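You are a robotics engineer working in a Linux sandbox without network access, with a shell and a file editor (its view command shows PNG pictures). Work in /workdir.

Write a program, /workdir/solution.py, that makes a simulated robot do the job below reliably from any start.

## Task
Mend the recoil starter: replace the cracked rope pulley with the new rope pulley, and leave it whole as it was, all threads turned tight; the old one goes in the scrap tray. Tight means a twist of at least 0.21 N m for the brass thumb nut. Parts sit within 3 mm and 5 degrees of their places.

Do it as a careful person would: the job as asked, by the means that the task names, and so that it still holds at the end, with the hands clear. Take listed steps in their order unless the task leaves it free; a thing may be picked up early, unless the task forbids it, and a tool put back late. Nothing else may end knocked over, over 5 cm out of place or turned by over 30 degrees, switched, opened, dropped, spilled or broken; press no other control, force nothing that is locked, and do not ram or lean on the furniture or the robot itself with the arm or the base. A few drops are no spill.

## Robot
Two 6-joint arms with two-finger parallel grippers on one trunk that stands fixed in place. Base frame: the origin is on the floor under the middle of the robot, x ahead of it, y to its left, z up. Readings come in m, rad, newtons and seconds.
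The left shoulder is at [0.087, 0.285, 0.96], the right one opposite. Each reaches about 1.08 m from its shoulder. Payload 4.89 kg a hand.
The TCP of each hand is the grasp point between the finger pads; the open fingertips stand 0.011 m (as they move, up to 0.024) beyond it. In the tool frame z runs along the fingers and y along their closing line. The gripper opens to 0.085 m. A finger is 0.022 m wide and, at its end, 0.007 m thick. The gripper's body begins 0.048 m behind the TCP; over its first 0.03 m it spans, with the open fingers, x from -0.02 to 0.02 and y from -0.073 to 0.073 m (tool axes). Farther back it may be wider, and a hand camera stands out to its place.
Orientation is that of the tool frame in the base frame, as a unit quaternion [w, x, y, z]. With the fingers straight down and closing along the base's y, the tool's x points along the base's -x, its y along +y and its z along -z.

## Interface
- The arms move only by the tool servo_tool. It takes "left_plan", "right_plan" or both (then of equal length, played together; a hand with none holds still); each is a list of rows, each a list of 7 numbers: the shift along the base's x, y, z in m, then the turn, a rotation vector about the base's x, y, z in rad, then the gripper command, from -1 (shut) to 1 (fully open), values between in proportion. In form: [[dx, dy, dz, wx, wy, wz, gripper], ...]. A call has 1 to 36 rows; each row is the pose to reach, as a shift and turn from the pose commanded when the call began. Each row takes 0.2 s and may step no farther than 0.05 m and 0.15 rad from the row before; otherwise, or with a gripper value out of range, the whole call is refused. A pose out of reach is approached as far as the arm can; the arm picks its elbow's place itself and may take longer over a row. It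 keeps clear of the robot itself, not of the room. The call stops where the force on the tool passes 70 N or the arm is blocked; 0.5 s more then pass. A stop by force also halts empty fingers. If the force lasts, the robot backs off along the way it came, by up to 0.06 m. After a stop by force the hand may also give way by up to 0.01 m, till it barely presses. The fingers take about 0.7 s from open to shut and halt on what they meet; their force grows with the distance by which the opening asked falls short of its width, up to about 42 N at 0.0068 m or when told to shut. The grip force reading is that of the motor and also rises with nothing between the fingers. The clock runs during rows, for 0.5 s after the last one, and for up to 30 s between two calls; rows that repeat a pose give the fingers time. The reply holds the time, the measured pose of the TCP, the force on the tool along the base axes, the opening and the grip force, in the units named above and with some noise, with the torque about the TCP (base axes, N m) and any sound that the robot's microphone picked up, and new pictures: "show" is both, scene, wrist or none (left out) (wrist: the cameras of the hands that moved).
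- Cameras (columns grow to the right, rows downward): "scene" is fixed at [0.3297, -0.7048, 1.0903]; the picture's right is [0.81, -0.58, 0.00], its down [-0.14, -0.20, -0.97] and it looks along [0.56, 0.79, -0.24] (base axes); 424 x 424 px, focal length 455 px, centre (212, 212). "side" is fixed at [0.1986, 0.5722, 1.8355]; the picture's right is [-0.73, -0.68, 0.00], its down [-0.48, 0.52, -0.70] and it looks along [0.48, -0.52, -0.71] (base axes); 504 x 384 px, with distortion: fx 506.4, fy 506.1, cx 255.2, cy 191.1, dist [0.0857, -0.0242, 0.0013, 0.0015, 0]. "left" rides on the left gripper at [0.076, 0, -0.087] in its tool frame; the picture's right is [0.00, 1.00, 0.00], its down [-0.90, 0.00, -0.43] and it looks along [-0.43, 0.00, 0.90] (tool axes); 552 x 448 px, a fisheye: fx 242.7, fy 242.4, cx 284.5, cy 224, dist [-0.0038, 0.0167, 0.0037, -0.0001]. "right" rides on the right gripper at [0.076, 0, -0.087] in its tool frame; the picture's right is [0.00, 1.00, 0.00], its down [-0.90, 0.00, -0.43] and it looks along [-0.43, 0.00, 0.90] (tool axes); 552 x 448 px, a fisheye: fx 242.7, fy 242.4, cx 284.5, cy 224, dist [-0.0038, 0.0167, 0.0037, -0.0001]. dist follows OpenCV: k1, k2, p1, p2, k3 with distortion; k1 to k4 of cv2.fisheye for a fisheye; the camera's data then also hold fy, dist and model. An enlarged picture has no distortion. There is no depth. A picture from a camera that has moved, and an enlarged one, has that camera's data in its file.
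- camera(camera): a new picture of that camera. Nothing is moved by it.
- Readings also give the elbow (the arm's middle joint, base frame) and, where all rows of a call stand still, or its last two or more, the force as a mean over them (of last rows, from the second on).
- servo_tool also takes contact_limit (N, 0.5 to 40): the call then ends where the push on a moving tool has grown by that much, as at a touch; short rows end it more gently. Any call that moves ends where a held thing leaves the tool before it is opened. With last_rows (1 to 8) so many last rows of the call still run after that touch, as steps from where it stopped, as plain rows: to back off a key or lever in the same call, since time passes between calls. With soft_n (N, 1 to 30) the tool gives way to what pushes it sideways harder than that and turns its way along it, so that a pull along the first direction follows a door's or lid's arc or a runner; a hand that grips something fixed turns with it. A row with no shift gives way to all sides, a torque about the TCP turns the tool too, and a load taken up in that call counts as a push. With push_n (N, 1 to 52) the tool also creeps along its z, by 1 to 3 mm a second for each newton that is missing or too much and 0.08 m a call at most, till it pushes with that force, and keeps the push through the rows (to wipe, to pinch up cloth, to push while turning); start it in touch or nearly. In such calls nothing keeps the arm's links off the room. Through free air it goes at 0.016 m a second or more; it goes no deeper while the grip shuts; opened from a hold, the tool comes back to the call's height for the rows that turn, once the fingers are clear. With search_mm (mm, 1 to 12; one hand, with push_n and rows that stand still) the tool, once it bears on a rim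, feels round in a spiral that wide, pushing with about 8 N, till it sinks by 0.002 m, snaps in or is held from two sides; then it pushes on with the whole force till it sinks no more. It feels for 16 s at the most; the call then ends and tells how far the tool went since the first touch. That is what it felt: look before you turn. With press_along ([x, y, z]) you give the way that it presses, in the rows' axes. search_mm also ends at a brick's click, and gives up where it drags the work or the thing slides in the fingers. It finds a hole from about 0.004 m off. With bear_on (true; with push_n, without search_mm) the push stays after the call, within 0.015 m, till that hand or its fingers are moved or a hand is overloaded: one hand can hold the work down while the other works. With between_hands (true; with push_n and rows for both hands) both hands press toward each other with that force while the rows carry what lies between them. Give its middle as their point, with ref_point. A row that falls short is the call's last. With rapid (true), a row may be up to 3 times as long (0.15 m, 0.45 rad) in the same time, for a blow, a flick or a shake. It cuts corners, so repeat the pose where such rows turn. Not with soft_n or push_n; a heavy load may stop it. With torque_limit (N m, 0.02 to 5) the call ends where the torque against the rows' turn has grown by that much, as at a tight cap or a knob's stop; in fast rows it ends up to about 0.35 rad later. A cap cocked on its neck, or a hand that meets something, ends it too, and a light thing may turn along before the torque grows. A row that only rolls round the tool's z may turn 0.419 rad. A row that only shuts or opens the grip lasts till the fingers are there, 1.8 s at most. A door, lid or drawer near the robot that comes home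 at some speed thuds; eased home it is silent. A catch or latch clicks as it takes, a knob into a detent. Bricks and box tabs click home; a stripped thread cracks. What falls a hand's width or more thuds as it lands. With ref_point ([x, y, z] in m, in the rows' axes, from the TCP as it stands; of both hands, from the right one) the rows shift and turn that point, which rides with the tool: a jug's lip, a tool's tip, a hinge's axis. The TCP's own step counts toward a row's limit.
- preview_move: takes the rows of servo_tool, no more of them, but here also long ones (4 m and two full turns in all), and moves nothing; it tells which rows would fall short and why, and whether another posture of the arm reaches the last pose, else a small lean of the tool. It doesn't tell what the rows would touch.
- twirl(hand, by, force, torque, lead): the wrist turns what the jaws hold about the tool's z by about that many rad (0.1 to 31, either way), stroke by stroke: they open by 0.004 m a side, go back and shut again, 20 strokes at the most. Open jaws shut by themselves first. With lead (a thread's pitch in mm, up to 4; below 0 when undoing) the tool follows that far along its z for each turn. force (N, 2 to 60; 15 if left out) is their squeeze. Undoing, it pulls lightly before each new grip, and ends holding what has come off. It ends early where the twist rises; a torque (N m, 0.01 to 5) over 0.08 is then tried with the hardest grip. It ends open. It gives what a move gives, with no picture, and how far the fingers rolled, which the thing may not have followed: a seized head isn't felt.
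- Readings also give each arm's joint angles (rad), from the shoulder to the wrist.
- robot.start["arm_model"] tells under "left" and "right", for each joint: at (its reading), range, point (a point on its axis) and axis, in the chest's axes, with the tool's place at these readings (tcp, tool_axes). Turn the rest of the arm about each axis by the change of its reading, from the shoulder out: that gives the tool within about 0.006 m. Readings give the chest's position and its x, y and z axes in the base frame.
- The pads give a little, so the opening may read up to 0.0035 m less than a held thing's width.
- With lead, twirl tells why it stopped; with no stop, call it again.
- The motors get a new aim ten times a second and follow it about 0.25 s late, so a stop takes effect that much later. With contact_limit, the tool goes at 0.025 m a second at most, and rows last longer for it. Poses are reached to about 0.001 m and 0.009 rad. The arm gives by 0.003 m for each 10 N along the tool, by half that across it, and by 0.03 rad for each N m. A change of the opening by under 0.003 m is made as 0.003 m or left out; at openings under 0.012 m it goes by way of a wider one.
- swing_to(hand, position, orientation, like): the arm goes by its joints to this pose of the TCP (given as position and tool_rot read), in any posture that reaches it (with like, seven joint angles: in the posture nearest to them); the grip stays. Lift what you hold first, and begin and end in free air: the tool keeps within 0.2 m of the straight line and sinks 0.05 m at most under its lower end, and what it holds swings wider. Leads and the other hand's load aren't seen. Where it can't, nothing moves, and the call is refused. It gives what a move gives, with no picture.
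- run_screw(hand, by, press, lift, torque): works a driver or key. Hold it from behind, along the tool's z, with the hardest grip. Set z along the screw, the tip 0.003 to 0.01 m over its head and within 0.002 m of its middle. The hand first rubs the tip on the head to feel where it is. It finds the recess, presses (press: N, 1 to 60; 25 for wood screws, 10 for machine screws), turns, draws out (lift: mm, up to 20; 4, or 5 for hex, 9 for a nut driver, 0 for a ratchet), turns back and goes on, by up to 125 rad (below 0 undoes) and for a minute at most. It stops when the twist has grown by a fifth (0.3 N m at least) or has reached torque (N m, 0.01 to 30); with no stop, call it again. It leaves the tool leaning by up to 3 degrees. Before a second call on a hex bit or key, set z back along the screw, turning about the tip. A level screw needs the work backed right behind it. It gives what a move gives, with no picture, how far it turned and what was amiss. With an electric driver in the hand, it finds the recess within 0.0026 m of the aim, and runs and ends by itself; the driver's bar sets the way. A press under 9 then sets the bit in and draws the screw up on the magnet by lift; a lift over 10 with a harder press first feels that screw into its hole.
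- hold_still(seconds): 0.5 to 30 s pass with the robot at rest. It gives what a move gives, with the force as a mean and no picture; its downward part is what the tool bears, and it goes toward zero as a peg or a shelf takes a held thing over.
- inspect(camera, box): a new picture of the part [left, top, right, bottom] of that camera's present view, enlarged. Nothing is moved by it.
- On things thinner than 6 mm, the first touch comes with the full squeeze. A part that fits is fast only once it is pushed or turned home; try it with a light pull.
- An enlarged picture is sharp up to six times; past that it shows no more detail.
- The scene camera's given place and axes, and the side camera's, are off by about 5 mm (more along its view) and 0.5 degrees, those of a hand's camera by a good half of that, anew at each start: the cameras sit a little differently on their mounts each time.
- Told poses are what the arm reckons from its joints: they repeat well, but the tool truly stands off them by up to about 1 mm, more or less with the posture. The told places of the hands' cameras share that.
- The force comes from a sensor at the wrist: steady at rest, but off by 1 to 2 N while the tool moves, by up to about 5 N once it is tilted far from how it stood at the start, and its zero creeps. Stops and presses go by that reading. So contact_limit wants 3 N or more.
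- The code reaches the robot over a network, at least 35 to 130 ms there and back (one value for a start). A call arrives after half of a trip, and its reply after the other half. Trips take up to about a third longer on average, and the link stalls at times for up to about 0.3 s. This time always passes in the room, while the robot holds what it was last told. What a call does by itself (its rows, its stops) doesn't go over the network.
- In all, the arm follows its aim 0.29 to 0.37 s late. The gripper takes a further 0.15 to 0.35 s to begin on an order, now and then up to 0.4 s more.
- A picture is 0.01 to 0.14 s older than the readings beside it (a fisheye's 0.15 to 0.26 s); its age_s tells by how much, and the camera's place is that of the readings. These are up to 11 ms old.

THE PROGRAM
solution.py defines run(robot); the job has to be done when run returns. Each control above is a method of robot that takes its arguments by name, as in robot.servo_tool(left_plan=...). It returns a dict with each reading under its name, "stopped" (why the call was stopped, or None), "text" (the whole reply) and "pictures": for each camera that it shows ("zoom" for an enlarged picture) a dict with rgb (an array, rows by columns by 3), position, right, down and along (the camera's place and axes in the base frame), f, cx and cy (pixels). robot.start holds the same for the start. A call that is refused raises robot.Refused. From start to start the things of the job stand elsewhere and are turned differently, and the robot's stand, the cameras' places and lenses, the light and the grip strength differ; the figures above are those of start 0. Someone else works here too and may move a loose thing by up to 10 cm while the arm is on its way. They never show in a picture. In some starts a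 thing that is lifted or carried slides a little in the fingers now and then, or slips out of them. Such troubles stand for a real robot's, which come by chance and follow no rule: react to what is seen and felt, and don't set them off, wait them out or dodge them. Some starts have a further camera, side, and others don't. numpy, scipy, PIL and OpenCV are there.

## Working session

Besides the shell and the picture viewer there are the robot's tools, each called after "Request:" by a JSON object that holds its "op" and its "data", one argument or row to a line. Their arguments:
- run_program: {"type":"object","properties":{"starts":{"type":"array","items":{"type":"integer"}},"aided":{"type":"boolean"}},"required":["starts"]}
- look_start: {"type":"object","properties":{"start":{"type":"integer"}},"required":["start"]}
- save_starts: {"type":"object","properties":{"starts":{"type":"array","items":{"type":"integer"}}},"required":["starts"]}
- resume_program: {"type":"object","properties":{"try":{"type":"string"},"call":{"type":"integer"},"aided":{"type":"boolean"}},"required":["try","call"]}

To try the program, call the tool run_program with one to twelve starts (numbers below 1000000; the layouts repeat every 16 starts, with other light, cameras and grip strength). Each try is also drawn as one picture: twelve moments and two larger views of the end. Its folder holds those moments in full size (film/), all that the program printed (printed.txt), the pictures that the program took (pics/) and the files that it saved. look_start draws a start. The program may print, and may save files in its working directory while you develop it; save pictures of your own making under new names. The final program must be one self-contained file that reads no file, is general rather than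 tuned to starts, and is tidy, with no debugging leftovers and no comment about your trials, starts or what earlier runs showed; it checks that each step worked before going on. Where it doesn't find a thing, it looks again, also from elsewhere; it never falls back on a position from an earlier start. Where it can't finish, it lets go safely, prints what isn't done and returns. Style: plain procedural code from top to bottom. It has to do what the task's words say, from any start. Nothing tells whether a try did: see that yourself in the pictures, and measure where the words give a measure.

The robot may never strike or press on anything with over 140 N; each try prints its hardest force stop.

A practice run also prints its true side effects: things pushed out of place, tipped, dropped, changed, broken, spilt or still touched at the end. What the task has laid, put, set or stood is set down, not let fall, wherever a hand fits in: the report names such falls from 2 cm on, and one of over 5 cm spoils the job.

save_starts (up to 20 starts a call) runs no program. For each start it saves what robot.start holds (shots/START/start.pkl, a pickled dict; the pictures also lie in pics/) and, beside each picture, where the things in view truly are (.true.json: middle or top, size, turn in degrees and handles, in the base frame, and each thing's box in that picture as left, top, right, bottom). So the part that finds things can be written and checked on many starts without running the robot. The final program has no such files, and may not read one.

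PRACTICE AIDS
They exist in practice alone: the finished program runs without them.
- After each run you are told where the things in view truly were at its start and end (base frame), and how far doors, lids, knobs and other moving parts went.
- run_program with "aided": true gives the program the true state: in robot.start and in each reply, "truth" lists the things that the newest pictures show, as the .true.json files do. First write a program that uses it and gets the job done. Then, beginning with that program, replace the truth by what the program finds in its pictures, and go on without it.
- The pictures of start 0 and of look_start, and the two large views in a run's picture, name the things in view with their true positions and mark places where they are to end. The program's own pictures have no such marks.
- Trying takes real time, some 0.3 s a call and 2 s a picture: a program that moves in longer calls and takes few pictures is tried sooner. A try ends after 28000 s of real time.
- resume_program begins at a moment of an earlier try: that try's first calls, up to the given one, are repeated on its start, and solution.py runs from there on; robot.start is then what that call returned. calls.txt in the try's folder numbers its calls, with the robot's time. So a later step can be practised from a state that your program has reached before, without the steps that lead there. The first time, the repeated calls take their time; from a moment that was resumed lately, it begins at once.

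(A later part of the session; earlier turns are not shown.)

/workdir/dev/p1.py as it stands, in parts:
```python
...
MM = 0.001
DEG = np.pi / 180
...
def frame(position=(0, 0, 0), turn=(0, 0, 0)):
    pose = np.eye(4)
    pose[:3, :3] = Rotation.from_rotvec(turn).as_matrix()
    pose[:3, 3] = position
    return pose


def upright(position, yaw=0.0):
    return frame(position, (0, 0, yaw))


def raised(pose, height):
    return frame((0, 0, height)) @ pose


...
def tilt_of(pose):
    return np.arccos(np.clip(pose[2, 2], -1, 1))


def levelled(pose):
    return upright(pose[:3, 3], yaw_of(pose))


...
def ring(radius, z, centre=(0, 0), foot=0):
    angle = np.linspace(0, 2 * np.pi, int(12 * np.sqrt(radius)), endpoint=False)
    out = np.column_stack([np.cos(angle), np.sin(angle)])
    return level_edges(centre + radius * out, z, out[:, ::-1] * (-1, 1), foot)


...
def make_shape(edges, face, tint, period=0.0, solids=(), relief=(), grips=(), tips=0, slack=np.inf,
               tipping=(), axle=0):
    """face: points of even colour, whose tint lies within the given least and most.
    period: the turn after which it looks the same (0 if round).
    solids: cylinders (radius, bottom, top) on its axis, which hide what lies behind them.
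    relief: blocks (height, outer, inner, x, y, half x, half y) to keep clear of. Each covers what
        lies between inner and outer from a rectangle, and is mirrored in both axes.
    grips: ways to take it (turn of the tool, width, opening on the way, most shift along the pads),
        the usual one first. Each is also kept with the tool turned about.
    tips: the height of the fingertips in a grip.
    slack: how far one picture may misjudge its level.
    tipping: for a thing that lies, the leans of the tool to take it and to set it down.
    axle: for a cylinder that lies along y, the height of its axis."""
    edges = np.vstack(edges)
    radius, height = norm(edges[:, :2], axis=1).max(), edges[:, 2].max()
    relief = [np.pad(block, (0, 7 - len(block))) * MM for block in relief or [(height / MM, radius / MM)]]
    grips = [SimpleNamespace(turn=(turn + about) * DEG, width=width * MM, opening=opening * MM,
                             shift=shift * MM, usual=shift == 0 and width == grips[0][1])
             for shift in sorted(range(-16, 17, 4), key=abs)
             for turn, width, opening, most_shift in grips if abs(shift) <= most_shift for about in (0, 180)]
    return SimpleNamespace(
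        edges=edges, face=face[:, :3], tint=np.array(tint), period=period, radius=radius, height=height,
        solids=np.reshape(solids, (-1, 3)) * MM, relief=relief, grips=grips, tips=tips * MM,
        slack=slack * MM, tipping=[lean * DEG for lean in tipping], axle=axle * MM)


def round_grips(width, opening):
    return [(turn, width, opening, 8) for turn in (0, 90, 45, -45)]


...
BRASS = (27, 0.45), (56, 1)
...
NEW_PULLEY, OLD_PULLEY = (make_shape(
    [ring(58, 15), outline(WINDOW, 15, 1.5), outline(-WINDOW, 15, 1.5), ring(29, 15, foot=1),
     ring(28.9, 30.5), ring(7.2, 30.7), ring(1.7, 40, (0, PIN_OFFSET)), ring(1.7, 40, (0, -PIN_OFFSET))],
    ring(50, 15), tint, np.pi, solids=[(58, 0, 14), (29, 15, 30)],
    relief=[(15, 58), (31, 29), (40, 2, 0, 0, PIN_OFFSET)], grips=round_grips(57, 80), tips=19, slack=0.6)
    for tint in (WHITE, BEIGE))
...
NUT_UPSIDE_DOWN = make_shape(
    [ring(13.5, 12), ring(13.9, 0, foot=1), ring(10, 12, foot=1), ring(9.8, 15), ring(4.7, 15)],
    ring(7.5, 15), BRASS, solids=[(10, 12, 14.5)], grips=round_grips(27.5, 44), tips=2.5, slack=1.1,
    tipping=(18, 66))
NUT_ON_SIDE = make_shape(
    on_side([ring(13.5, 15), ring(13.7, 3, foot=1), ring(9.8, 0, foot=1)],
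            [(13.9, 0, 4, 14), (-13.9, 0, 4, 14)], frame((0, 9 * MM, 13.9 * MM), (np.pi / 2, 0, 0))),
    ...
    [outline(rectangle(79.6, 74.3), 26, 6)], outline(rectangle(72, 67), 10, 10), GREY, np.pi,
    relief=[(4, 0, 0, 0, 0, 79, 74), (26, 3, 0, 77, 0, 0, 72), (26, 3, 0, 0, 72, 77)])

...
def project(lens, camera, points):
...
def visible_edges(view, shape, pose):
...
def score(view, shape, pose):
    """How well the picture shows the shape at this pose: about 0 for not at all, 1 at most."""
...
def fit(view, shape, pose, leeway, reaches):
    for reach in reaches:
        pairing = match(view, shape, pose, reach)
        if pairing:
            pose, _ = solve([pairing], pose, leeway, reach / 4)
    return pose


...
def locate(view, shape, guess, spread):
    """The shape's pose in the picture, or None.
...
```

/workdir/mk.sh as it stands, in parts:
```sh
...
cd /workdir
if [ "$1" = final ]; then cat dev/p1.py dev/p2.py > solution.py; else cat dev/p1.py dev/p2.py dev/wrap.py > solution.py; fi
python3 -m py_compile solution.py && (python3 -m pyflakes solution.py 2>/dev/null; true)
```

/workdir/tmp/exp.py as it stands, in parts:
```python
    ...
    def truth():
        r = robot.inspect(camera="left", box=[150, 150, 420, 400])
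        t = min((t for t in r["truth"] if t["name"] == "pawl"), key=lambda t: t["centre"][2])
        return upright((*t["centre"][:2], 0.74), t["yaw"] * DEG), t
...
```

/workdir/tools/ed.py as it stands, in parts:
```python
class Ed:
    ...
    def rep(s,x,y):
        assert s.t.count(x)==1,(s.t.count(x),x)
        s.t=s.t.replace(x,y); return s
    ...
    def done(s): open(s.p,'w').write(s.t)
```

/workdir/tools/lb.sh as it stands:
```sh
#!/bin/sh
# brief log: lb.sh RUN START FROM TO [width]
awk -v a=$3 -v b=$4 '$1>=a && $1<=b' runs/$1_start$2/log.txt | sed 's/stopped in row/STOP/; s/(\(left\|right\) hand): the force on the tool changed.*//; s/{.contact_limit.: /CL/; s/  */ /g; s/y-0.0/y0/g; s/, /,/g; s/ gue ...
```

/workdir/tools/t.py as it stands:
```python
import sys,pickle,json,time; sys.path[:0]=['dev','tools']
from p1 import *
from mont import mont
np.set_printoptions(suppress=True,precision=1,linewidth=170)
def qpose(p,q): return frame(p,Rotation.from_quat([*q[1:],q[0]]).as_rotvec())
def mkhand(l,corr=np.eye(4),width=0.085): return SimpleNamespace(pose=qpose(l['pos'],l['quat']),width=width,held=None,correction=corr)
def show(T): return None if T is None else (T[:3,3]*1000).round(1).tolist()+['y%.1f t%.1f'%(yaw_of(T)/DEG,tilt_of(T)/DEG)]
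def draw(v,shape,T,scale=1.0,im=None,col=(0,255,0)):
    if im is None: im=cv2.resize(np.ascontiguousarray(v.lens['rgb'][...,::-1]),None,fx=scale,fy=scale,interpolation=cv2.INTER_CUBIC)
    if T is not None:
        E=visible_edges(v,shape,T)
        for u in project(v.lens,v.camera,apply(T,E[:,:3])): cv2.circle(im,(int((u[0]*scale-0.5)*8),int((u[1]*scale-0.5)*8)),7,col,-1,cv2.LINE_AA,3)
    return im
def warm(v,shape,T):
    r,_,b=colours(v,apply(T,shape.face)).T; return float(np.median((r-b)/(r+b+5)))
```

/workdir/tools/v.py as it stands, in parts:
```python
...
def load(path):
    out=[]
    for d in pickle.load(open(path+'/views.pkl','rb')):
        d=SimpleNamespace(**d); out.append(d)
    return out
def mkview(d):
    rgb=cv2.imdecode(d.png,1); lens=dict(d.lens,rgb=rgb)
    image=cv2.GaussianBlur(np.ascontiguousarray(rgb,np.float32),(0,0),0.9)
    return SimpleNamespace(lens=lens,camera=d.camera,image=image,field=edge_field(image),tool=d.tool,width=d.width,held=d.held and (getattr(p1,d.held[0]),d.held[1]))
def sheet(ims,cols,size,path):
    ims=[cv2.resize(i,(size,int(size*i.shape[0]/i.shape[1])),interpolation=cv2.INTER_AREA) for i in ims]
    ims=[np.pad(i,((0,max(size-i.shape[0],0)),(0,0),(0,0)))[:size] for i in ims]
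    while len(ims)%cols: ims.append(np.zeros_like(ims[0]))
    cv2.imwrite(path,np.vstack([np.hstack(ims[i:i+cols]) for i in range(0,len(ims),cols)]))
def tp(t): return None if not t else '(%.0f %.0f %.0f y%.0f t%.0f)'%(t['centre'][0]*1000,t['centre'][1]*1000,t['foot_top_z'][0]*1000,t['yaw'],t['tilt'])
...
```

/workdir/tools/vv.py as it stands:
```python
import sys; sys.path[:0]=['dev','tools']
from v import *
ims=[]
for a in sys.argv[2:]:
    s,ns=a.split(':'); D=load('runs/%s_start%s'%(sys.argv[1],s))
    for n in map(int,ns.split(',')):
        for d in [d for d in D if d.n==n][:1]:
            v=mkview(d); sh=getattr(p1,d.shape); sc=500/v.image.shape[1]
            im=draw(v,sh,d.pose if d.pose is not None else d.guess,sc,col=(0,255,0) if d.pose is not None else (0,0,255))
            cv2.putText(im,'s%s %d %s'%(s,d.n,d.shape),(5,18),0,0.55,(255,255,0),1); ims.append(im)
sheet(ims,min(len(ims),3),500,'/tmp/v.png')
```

View /tmp/v.png

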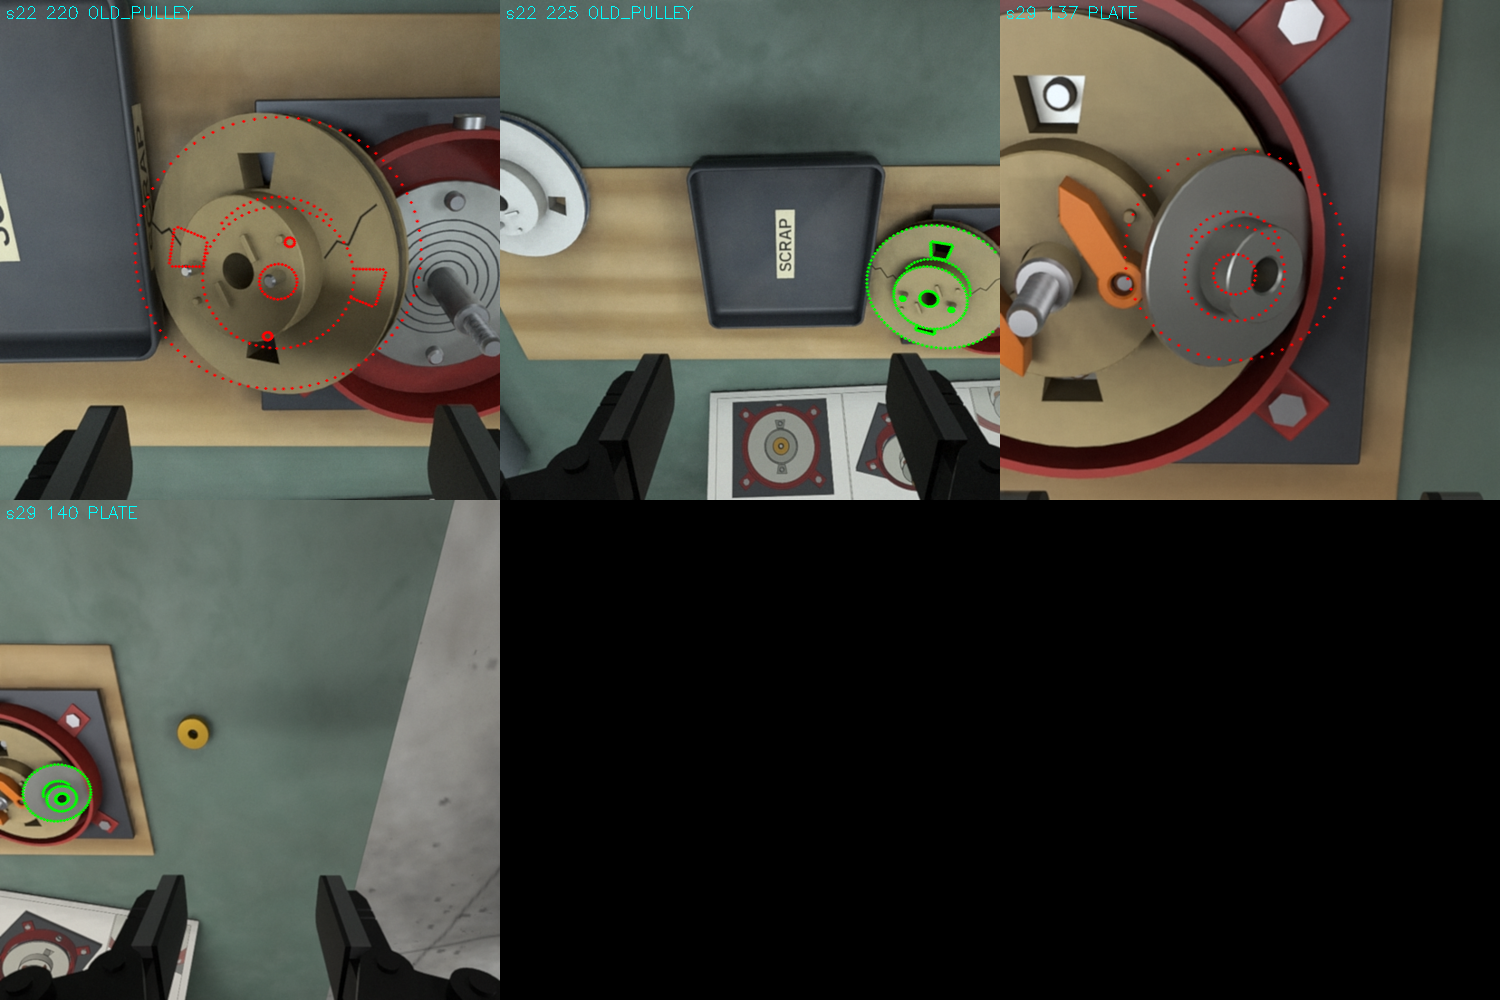

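```bash
cd /workdir && grep -n "TRAY\|tray" runs/030_start26/log.txt | head -12 | sed 's/  */ /g' | cut -c1-220; export OMP_NUM_THREADS=1; python3 - <<'E'
import sys; sys.path[:0]=['dev','tools']
from v import *
D=load('runs/030_start26'); print([(d.n,d.shape) for d in D if d.shape=='TRAY'][:8])
E
python3 tools/vv.py 030 24:393,395,397,401
```

```text
30: 27 43.7 > search right scrap tray 
32: 29 45.2 recognise TRAY(860.3 -29.2 745.8 y88.6 t0.0)s0.81 true (865 -30 746 y-90 t0)
34: 31 48.4 recognise TRAY(864.5 -31.4 745.8 y90.0 t0.0)s0.50 true (865 -30 746 y-90 t0)
37: 34 52.7 recognise TRAY(841.8 179.0 745.8 y89.9 t0.0)s0.90 true (865 -30 746 y-90 t0)
39: 36 56.0 recognise TRAY(856.2 182.0 745.8 y0.0 t0.0)s0.84 true (865 -30 746 y-90 t0)
295:216 394.4 > persist lay the cracked pulley in the tray 
300:221 400.6 locate TRAY guess (856.2 182.0 745.8 y0.0 t0.0) -> (852.1 186.6 745.8 y-89.5 t0.0) s0.74 true (865 -31 746 y-90 t0)
339:248 445.3 locate TRAY guess (852.1 186.6 745.8 y-89.5 t0.0) -> (851.8 186.8 745.8 y-89.5 t0.0) s0.81 true (865 -31 746 y-90 t0)
365:267 473.3 locate TRAY guess (851.8 186.8 745.8 y-89.5 t0.0) -> (851.7 186.8 745.8 y-89.8 t0.0) s0.71 true (865 -31 746 y-90 t0)
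380:278 492.2 locate TRAY guess (851.7 186.8 745.8 y-89.8 t0.0) -> (851.5 186.9 745.8 y-89.4 t0.0) s0.80 true (865 -31 746 y-90 t0)
406:297 520.4 locate TRAY guess (851.5 186.9 745.8 y-89.4 t0.0) -> (851.6 186.8 745.8 y-89.5 t0.0) s0.73 true (865 -31 746 y-90 t0)
421:308 540.4 locate TRAY guess (851.6 186.8 745.8 y-89.5 t0.0) -> (851.6 187.1 745.8 y-89.4 t0.0) s0.82 true (865 -31 746 y-90 t0)
[(29, 'TRAY'), (31, 'TRAY'), (34, 'TRAY'), (36, 'TRAY'), (221, 'TRAY'), (248, 'TRAY'), (267, 'TRAY'), (278, 'TRAY')]
```

View /tmp/v.png

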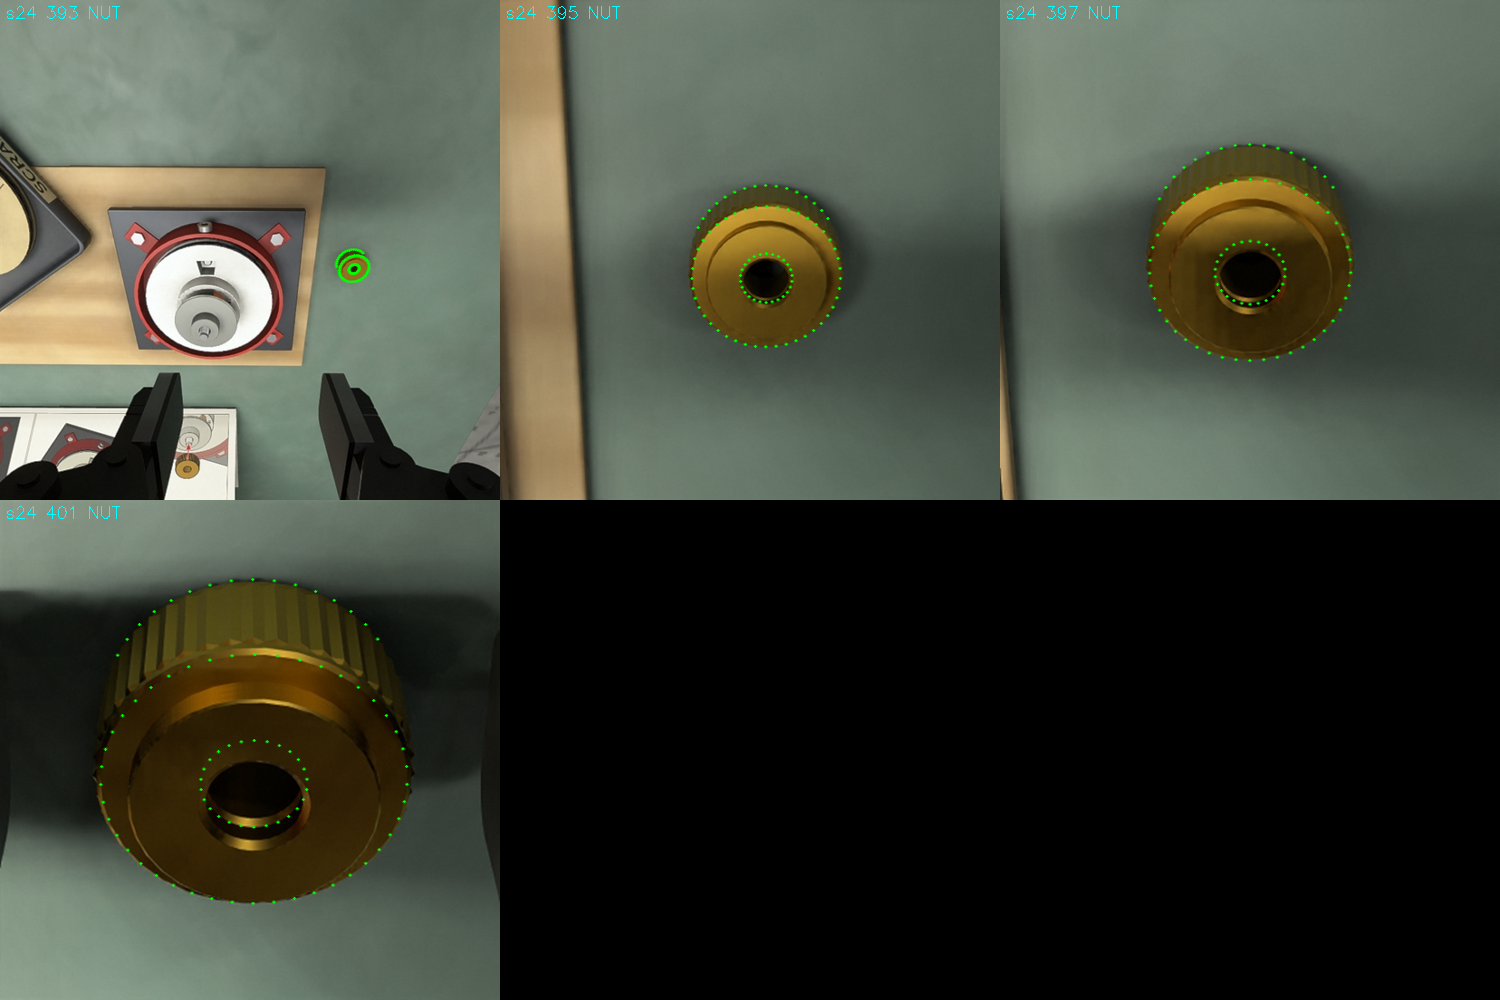

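```bash
cd /workdir && export OMP_NUM_THREADS=1; cat tools/v.py; python3 tools/vv.py 030 26:29,31,36; python3 - <<'E'
import sys,glob; sys.path[:0]=['dev','tools']
from v import *
import numpy as np
for r in sorted(glob.glob('runs/030*')):
    D=load(r)
    k=0
    for d in D:
        if d.shape.startswith('NUT') and d.truth and d.pose is not None and not d.held and abs(d.truth['foot_top_z'][0]-0.74)<0.01 and k<7:
            v=mkview(d); out=[]; k+=1
            for sh in (p1.NUT,p1.NUT_UPSIDE_DOWN):
                p=p1.locate(v,sh,p1.levelled(d.pose),0.02)
                out.append('None' if p is None else 's%.2f n%d z%.1f t%.0f'%(p1.score(v,sh,p),len(p1.visible_edges(v,sh,p)),p[2,3]*1000,p1.tilt_of(p)/p1.DEG))
            print(r[-2:],d.n,'tilt',d.truth['tilt'],'dist %.0f'%(1000*np.linalg.norm(v.camera[:3,3]-d.pose[:3,3])),out)
E
```

```text
import sys; sys.path[:0]=['dev','tools']
from t import *
import p1
def load(path):
    out=[]
    for d in pickle.load(open(path+'/views.pkl','rb')):
        d=SimpleNamespace(**d); out.append(d)
    return out
def mkview(d):
    rgb=cv2.imdecode(d.png,1); lens=dict(d.lens,rgb=rgb)
    image=cv2.GaussianBlur(np.ascontiguousarray(rgb,np.float32),(0,0),0.9)
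    return SimpleNamespace(lens=lens,camera=d.camera,image=image,field=edge_field(image),tool=d.tool,width=d.width,held=d.held and (getattr(p1,d.held[0]),d.held[1]))
def sheet(ims,cols,size,path):
    ims=[cv2.resize(i,(size,int(size*i.shape[0]/i.shape[1])),interpolation=cv2.INTER_AREA) for i in ims]
    ims=[np.pad(i,((0,max(size-i.shape[0],0)),(0,0),(0,0)))[:size] for i in ims]
    while len(ims)%cols: ims.append(np.zeros_like(ims[0]))
    cv2.imwrite(path,np.vstack([np.hstack(ims[i:i+cols]) for i in range(0,len(ims),cols)]))
def tp(t): return None if not t else '(%.0f %.0f %.0f y%.0f t%.0f)'%(t['centre'][0]*1000,t['centre'][1]*1000,t['foot_top_z'][0]*1000,t['yaw'],t['tilt'])
if __name__=='__main__':
    D=load(sys.argv[1]); ns=set(map(int,sys.argv[2].split(','))); ims=[]
    for d in D:
        if d.n in ns:
            v=mkview(d); sh=getattr(p1,d.shape); s=500/v.image.shape[1]
            im=draw(v,sh,d.pose if d.pose is not None else d.guess,s,col=(0,255,0) if d.pose is not None else (0,0,255))
            cv2.putText(im,'%d %s'%(d.n,d.shape),(5,18),0,0.55,(255,255,0),1); ims.append(im)
            print(d.n,d.shape,v.image.shape,show(d.pose),tp(d.truth))
    sheet(ims,min(len(ims),3),500,'/tmp/v.png')
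22 123 tilt 0 dist 191 ['s0.84 n86 z740.8 t0', 'None']
23 116 tilt 0 dist 188 ['s0.77 n85 z739.6 t0', 'None']
23 119 tilt 0 dist 361 ['s0.97 n89 z741.7 t0', 's0.80 n134 z756.2 t18']
23 121 tilt 0 dist 248 ['s0.89 n85 z741.6 t0', 'None']
23 123 tilt 0 dist 190 ['s0.81 n85 z740.3 t0', 'None']
23 127 tilt 0 dist 136 ['s0.75 n85 z740.3 t0', 'None']
23 137 tilt 0 dist 189 ['s0.80 n85 z739.6 t0', 'None']
24 116 tilt 0 dist 196 ['s0.79 n86 z739.3 t0', 'None']
24 379 tilt 0 dist 195 ['s0.81 n86 z739.3 t0', 's0.45 n134 z743.5 t6']
24 383 tilt 0 dist 142 ['s0.78 n86 z739.3 t0', 'None']
24 393 tilt 180 dist 374 ['s0.93 n89 z745.3 t0', 's0.86 n143 z745.3 t0']
24 395 tilt 180 dist 256 ['s0.84 n86 z739.4 t0', 's0.66 n137 z742.4 t0']
24 397 tilt 180 dist 195 ['s0.78 n86 z738.1 t0', 's0.65 n137 z740.6 t0']
24 401 tilt 180 dist 145 ['s0.70 n86 z736.6 t0', 's0.46 n137 z739.1 t0']
26 102 tilt 164 dist 345 ['s0.75 n90 z759.5 t0', 's0.75 n144 z759.5 t0']
26 104 tilt 164 dist 242 ['s0.59 n81 z759.2 t17', 's0.53 n137 z759.1 t0']
26 107 tilt 164 dist 184 ['s0.51 n85 z754.7 t13', 's0.68 n142 z744.6 t13']
26 117 tilt 164 dist 358 ['s0.73 n90 z745.8 t0', 's0.68 n144 z745.8 t0']
26 119 tilt 164 dist 245 ['s0.74 n87 z742.0 t14', 's0.54 n136 z745.7 t11']
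26 122 tilt 164 dist 186 ['s0.51 n77 z742.2 t0', 's0.54 n122 z742.2 t0']
26 126 tilt 164 dist 134 ['None', 's0.44 n135 z747.5 t10']
27 124 tilt 0 dist 184 ['s0.77 n85 z738.9 t0', 'None']
27 415 tilt 0 dist 180 ['s0.80 n85 z738.9 t0', 'None']
27 419 tilt 0 dist 129 ['s0.77 n85 z738.9 t0', 'None']
27 429 tilt 0 dist 358 ['s0.96 n90 z739.9 t0', 's0.81 n126 z758.7 t21']
27 431 tilt 0 dist 234 ['s0.89 n85 z741.6 t0', 'None']
27 433 tilt 0 dist 185 ['s0.82 n85 z739.7 t0', 's0.49 n136 z742.5 t0']
27 438 tilt 0 dist 129 ['s0.92 n85 z739.7 t0', 'None']
29 116 tilt 0 dist 184 ['s0.80 n85 z740.9 t0', 'None']
```

View /tmp/v.png

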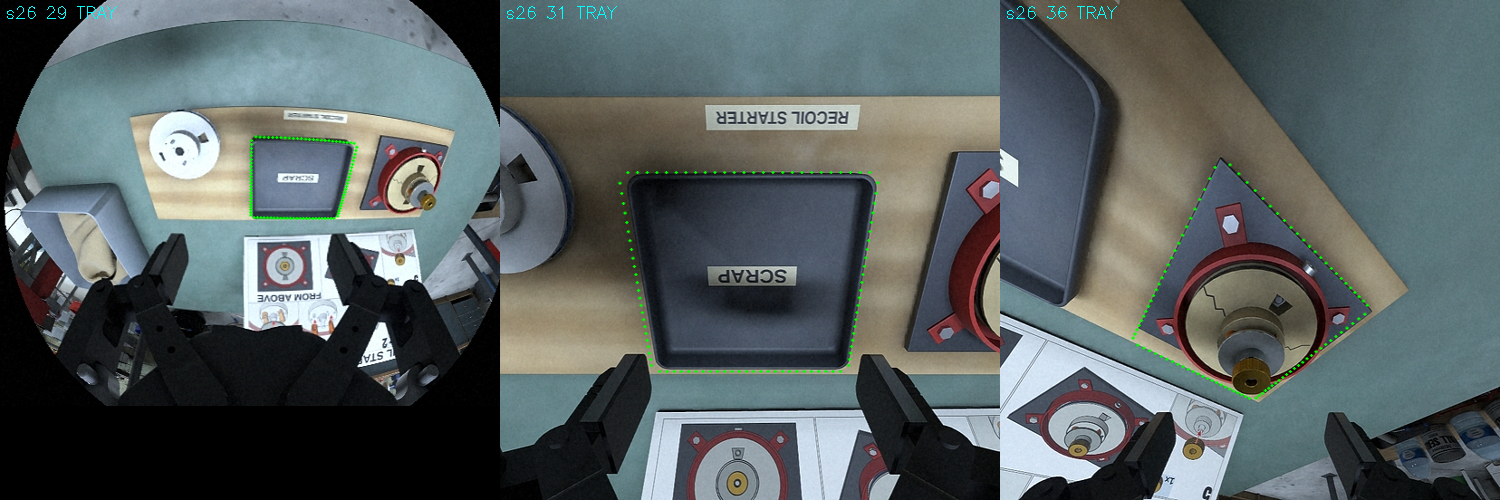

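```bash
cd /workdir && export OMP_NUM_THREADS=1; cat > tmp/nutud.py <<'E'
import sys,glob; sys.path[:0]=['dev','tools']
from v import *
import numpy as np
from p1 import ring, make_shape
ims=[]
for r,ns in (('030_start24',(395,397,401,379)),('030_start26',(104,107,119)),('030_start27',(431,433))):
    D=load('runs/'+r)
    for n in ns:
        d=[d for d in D if d.n==n][0]; v=mkview(d); sh=p1.NUT_UPSIDE_DOWN
        p=p1.fit(v,sh,p1.raised(d.pose,0.003),p1.FREE,(6,4,2,2))
        out=[]
        for e in (ring(13.5, 12), ring(13.9, 0, foot=1), ring(10, 12, foot=1), ring(9.8, 15), ring(4.7, 15)):
            s=SimpleNamespace(**{**vars(sh),'edges':e}); out.append('%.2f'%p1.score(v,s,p))
        print(r,n,d.truth['tilt'],show(p),out)
        c=p1.project(v.lens,v.camera,p[:3,3]+[0,0,0.008]); sc=1400/v.image.shape[1]
        im=draw(v,sh,p,sc,col=(0,255,0)); x,y=(c*sc).astype(int); h=int(0.024/np.linalg.norm(v.camera[:3,3]-p[:3,3])*v.lens['f']*sc)
        ims.append(np.ascontiguousarray(im[max(y-h,0):y+h,max(x-h,0):x+h]))
sheet(ims,5,330,'/tmp/v.png')
E
python3 tmp/nutud.py
```

```text
030_start24 395 180 [830.7, 375.2, 742.3, 'y-0.0 t0.2'] ['0.95', '0.84', '0.98', '0.01', '0.82']
030_start24 397 180 [830.6, 375.3, 741.6, 'y-0.8 t1.7'] ['0.89', '0.84', '0.87', '0.13', '0.76']
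030_start24 401 180 [831.5, 375.0, 740.0, 'y0.5 t0.5'] ['0.86', '0.77', '-0.08', '0.02', '0.64']
030_start24 379 0 [814.0, 401.2, 742.9, 'y-89.9 t0.4'] ['0.90', '0.86', '0.34', '0.09', '0.17']
030_start26 104 164 [826.7, 299.3, 761.5, 'y0.7 t14.6'] ['0.91', '0.00', '0.15', '0.27', '0.14']
030_start26 107 164 [829.0, 286.5, 757.5, 'y1.4 t10.3'] ['0.81', '0.22', '-0.16', '-0.03', '0.29']
030_start26 119 164 [832.0, 296.5, 745.9, 'y-1.4 t11.0'] ['0.78', '0.85', '0.74', '0.30', '0.47']
030_start27 431 0 [821.3, 318.5, 744.7, 'y-0.1 t0.3'] ['0.96', '0.81', '-0.03', '-0.01', '0.23']
030_start27 433 0 [822.0, 318.4, 742.6, 'y0.0 t0.2'] ['0.95', '0.83', '0.15', '0.09', '0.23']
```

View /tmp/v.png

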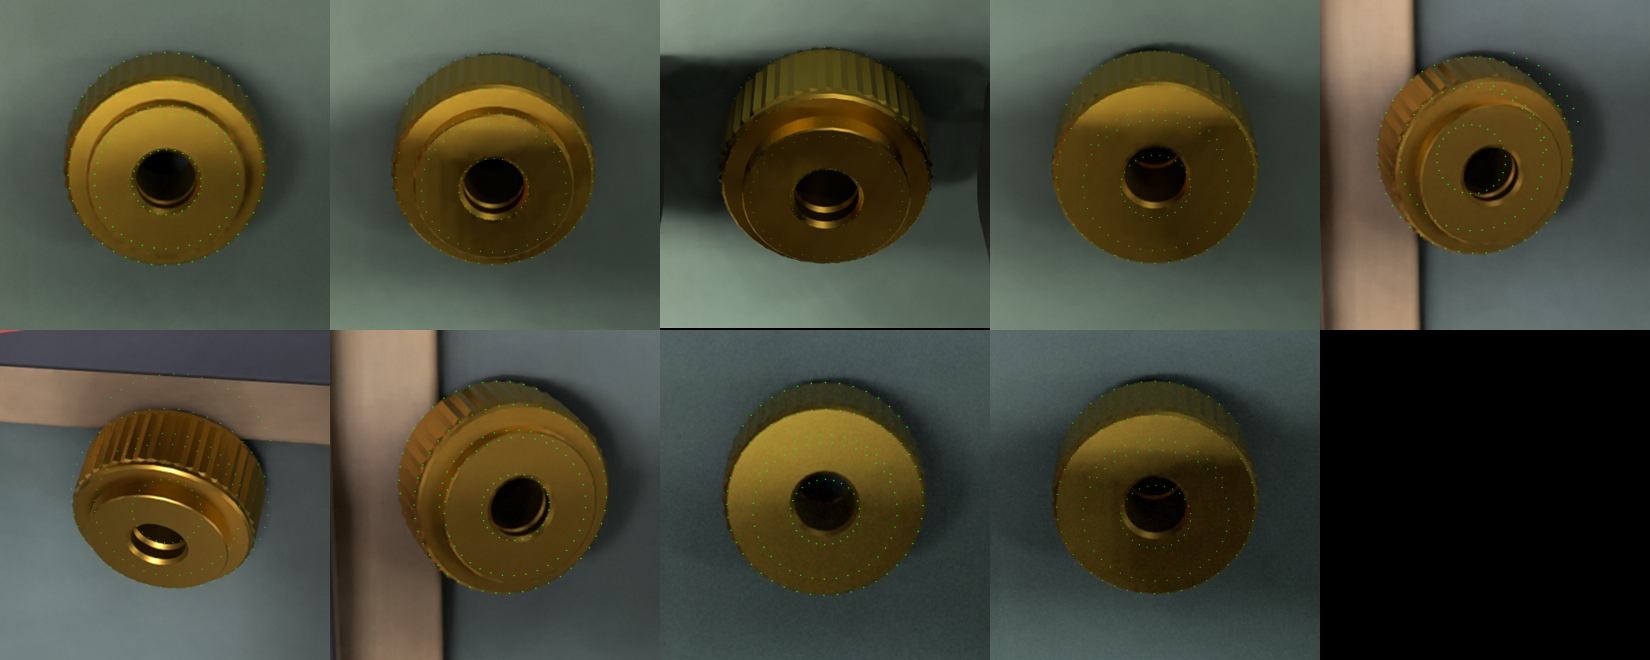

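```bash
cd /workdir && export OMP_NUM_THREADS=1; cat > tmp/nutud2.py <<'E'
import sys,glob; sys.path[:0]=['dev','tools']
from v import *
import numpy as np
from p1 import ring, make_shape
D=load('runs/030_start24')
V=[]
for n in (395,397,401):
    d=[d for d in D if d.n==n][0]; v=mkview(d); sh=p1.NUT_UPSIDE_DOWN
    s=SimpleNamespace(**{**vars(sh),'edges':np.vstack([ring(13.5, 12), ring(13.9, 0, foot=1),ring(4.7,15)])})
    V.append((v,p1.fit(v,s,p1.raised(d.pose,0.003),p1.FREE*[1,1,1,0,0,0],(6,4,2,2)))); print(show(V[-1][1]))
def sc(e): return np.mean([p1.score(v,SimpleNamespace(**{**vars(sh),'edges':e,'solids':np.zeros((0,3))}),p) for v,p in V])
R=np.arange(9.8,11.7,0.2); print('    ',np.round(R,1))
for z in (14,14.5,15,15.5): print(z,np.round([sc(ring(r,z)) for r in R],2))
for z in (11.5,12,12.5): print('foot',z,np.round([sc(ring(r,z,foot=1)) for r in R],2))
E
python3 tmp/nutud2.py
```

```text
[830.7, 375.3, 742.4, 'y0.0 t0.0']
[831.4, 375.1, 740.4, 'y0.0 t0.0']
[832.0, 375.0, 739.4, 'y0.0 t0.0']
     [ 9.8 10.  10.2 10.4 10.6 10.8 11.  11.2 11.4 11.6]
14 [0.1 0.1 0.3 0.4 0.5 0.4 0.5 0.5 0.5 0.4]
14.5 [0.  0.1 0.1 0.4 0.7 0.7 0.6 0.5 0.4 0.4]
15 [0.  0.1 0.1 0.5 0.7 0.6 0.7 0.4 0.4 0.4]
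15.5 [0.1 0.2 0.3 0.4 0.5 0.6 0.6 0.4 0.5 0.5]
foot 11.5 [0.5 0.5 0.4 0.6 0.8 0.8 0.6 0.4 0.2 0.1]
foot 12 [0.6 0.6 0.5 0.3 0.5 0.8 0.8 0.6 0.3 0.2]
foot 12.5 [0.6 0.7 0.6 0.5 0.3 0.5 0.8 0.8 0.6 0.3]
```

```bash
cd /workdir && tools/lb.sh 030 26 100 142 170; tools/lb.sh 030 23 263 278 200; cat tools/ed.py
```

```text
102 recognise NUT(820.4 298.9 759.5 y0 t0.0)s0.75 true (833 299 739 y111 t164)
104 recognise NUT(827.5 300.5 759.1 y0 t17.5)s0.60 true (833 299 739 y111 t164)
104 plan NUT turn 90 w28 shift 0 (821.3 295.5 784.2 y87.3 t17.5)
107 locate NUT -> (830.8 288.3 753.7 y0 t17.5) s0.52 true (833 299 739 y111 t164)
107 plan NUT turn 90 w28 shift 0 (824.6 283.2 778.9 y87.3 t17.5)
111 locate NUT -> None s0.00 true (833 299 739 y111 t164)
111 ! TROUBLE reach_for it is no longer between the fingers
111 ! TROUBLE take it is no longer between the fingers
113 > take left thumb nut
113 > search left thumb nut 
117 recognise NUT(828.9 297.8 745.8 y0.0 t0.0)s0.74 true (833 299 739 y111 t164)
119 recognise NUT(832.5 295.6 742.2 y0.1 t13.7)s0.71 true (833 299 739 y111 t164)
119 plan NUT turn 90 w28 shift 0 (831.4 301.7 768.5 y90.5 t13.7)
122 locate NUT -> (833.4 295.5 742.2 y0.1 t13.7) s0.78 true (833 299 739 y111 t164)
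122 plan NUT turn 90 w28 shift 0 (832.4 301.7 768.5 y90.5 t13.7)
126 locate NUT -> (833.3 295.4 740.8 y0.1 t13.7) s0.67 true (833 299 739 y111 t164)
127 > close_on left thumb nut
128 . l (832.3 301.7 768.7 y90.4 t13.6) w27.3 F [0.5,0.3,-0.5] j1.48 
128 > park left
132 locate NUT -> (815.5 350.2 766.8 y-89.7 t0.2) s0.53 true (815 351 769 y16 t176)
134 . l (814.5 351.2 766.2 y0.1 t0.2) w27.3 F [0.2,0.5,0.5] j-0.09 CL3.0} STOP 8 
137 locate NUT -> (814.5 351.2 737.7 y-89.6 t0.0) s0.76 true (815 351 740 y16 t176)
137 > persist take off the friction plate friction plate
140 locate HOUSING -> (854.9 188.2 745.8 y0.2 t0.0) s0.91 true (855 189 746 y-90 t0)
140 > take left friction plate
142 locate PLATE -> (854.6 188.1 808.8 y0.2 t0.0) s0.83 true (855 189 809 y-90 t0)
263 > close_on left cracked pulley
264 . l (856.1 191.0 804.6 y0.6 t0.3) w57.9 F [0.3,-0.3,-0.2] j0.13 
264 > park left 
265 !! INJECTED DROP cracked pulley row 1 of 17
267 ! TROUBLE carry dropped for the test
267 ! TROUBLE park dropped for the test
267 ! TROUBLE hand_over dropped for the test
267 > hand_over cracked pulley left right
267 > map_bench 
274 > take left cracked pulley
274 > search left cracked pulley 
276 recognise true (821 185 757 y-86 t58)
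class Ed:
    def __init__(s,path): s.p=path; s.t=open(path).read()
    def rep(s,x,y):
        assert s.t.count(x)==1,(s.t.count(x),x)
        s.t=s.t.replace(x,y); return s
    def between(s,a,b,new):
        i=s.t.index(a); j=s.t.index(b,i); s.t=s.t[:i]+new+s.t[j:]; return s
    def done(s): open(s.p,'w').write(s.t)
```

```bash
cd /workdir && export OMP_NUM_THREADS=1; cp dev/p1.py dev/p1_v4.py; cp dev/p2.py dev/p2_v4.py; python3 - <<'E'
import sys; sys.path[:0]=['tools']
from ed import Ed
e=Ed('dev/p1.py')
e.rep("ring(10, 12, foot=1), ring(9.8, 15), ring(4.7, 15)],\n    ring(7.5, 15), BRASS, solids=[(10, 12, 14.5)], grips=round_grips(27.5, 44), tips=2.5, slack=1.1,\n    tipping=(18, 66))",
      "ring(10.9, 12, foot=1), ring(10.7, 15), ring(4.7, 15)],\n    ring(7.5, 15), BRASS, solids=[(11, 12, 14.5)], grips=round_grips(27.5, 44), tips=2.5, slack=1.1,\n    tipping=(18, 66), lead=0.15)")
e.rep("ring(9.8, 0, foot=1)]","ring(10.8, 0, foot=1)]")
e.rep("tipping=(), axle=0):","tipping=(), axle=0, lead=0):")
e.rep('''    axle: for a cylinder that lies along y, the height of its axis."""''','''    axle: for a cylinder that lies along y, the height of its axis.
    lead: added to its score against a plainer shape, whose edges it shows as well."""''')
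e.rep("axle=axle * MM)","axle=axle * MM, lead=lead)")
e.rep("(26, 3, 0, 0, 72, 77)])","(26, 3, 0, 0, 72, 77)], slack=3)")
e.done()
E
cat > tmp/tilt.py <<'E'
import sys,glob,time; sys.path[:0]=['dev','tools']
from v import *
import numpy as np
from p1 import *
D=load('runs/030_start23'); ims=[]
H=upright((0.856,0.191,0.746))
for d in [d for d in D if d.n>270 and d.shape=='OLD_PULLEY'][:5]:
    v=mkview(d); t=time.time(); best=[]
    for a in np.arange(0,360,45)*DEG:
        g=H@upright((0,0,0),a)@frame((0.04,0,0.05),(0,45*DEG,0))
        p=locate(v,OLD_PULLEY,g,0.06)
        if p is not None: best.append((score(v,OLD_PULLEY,p),p,a))
    best.sort(key=lambda b:-b[0]); print(d.n,'%.1fs'%(time.time()-t),[('%.2f'%b[0],show(b[1]),round(b[2]/DEG)) for b in best[:2]],tp(d.truth))
    ims.append(draw(v,OLD_PULLEY,best[0][1] if best else d.guess,500/v.image.shape[1],col=(0,255,0)))
sheet(ims,3,500,'/tmp/v.png')
E
python3 tmp/tilt.py
```

```text
276 7.7s [('0.63', [826.2, 187.2, 813.3, 'y-175.7 t41.6'], 135), ('0.62', [826.4, 187.2, 813.0, 'y-175.7 t40.8'], 225)] (821 185 757 y-86 t58)
278 7.1s [('0.73', [838.0, 188.3, 808.5, 'y-176.5 t57.7'], 180), ('0.52', [903.4, 186.7, 780.7, 'y59.1 t43.7'], 0)] (821 185 757 y-86 t58)
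280 6.6s [('0.74', [838.1, 187.6, 809.5, 'y-176.7 t57.4'], 225), ('0.74', [838.1, 187.5, 809.6, 'y-176.8 t57.5'], 180)] (821 185 757 y-86 t58)
282 7.3s [('0.75', [838.9, 188.0, 808.1, 'y-176.4 t57.6'], 180), ('0.55', [839.1, 188.0, 807.7, 'y155.2 t57.1'], 225)] (821 185 757 y-86 t58)
284 6.3s [] (821 185 757 y-86 t58)
```

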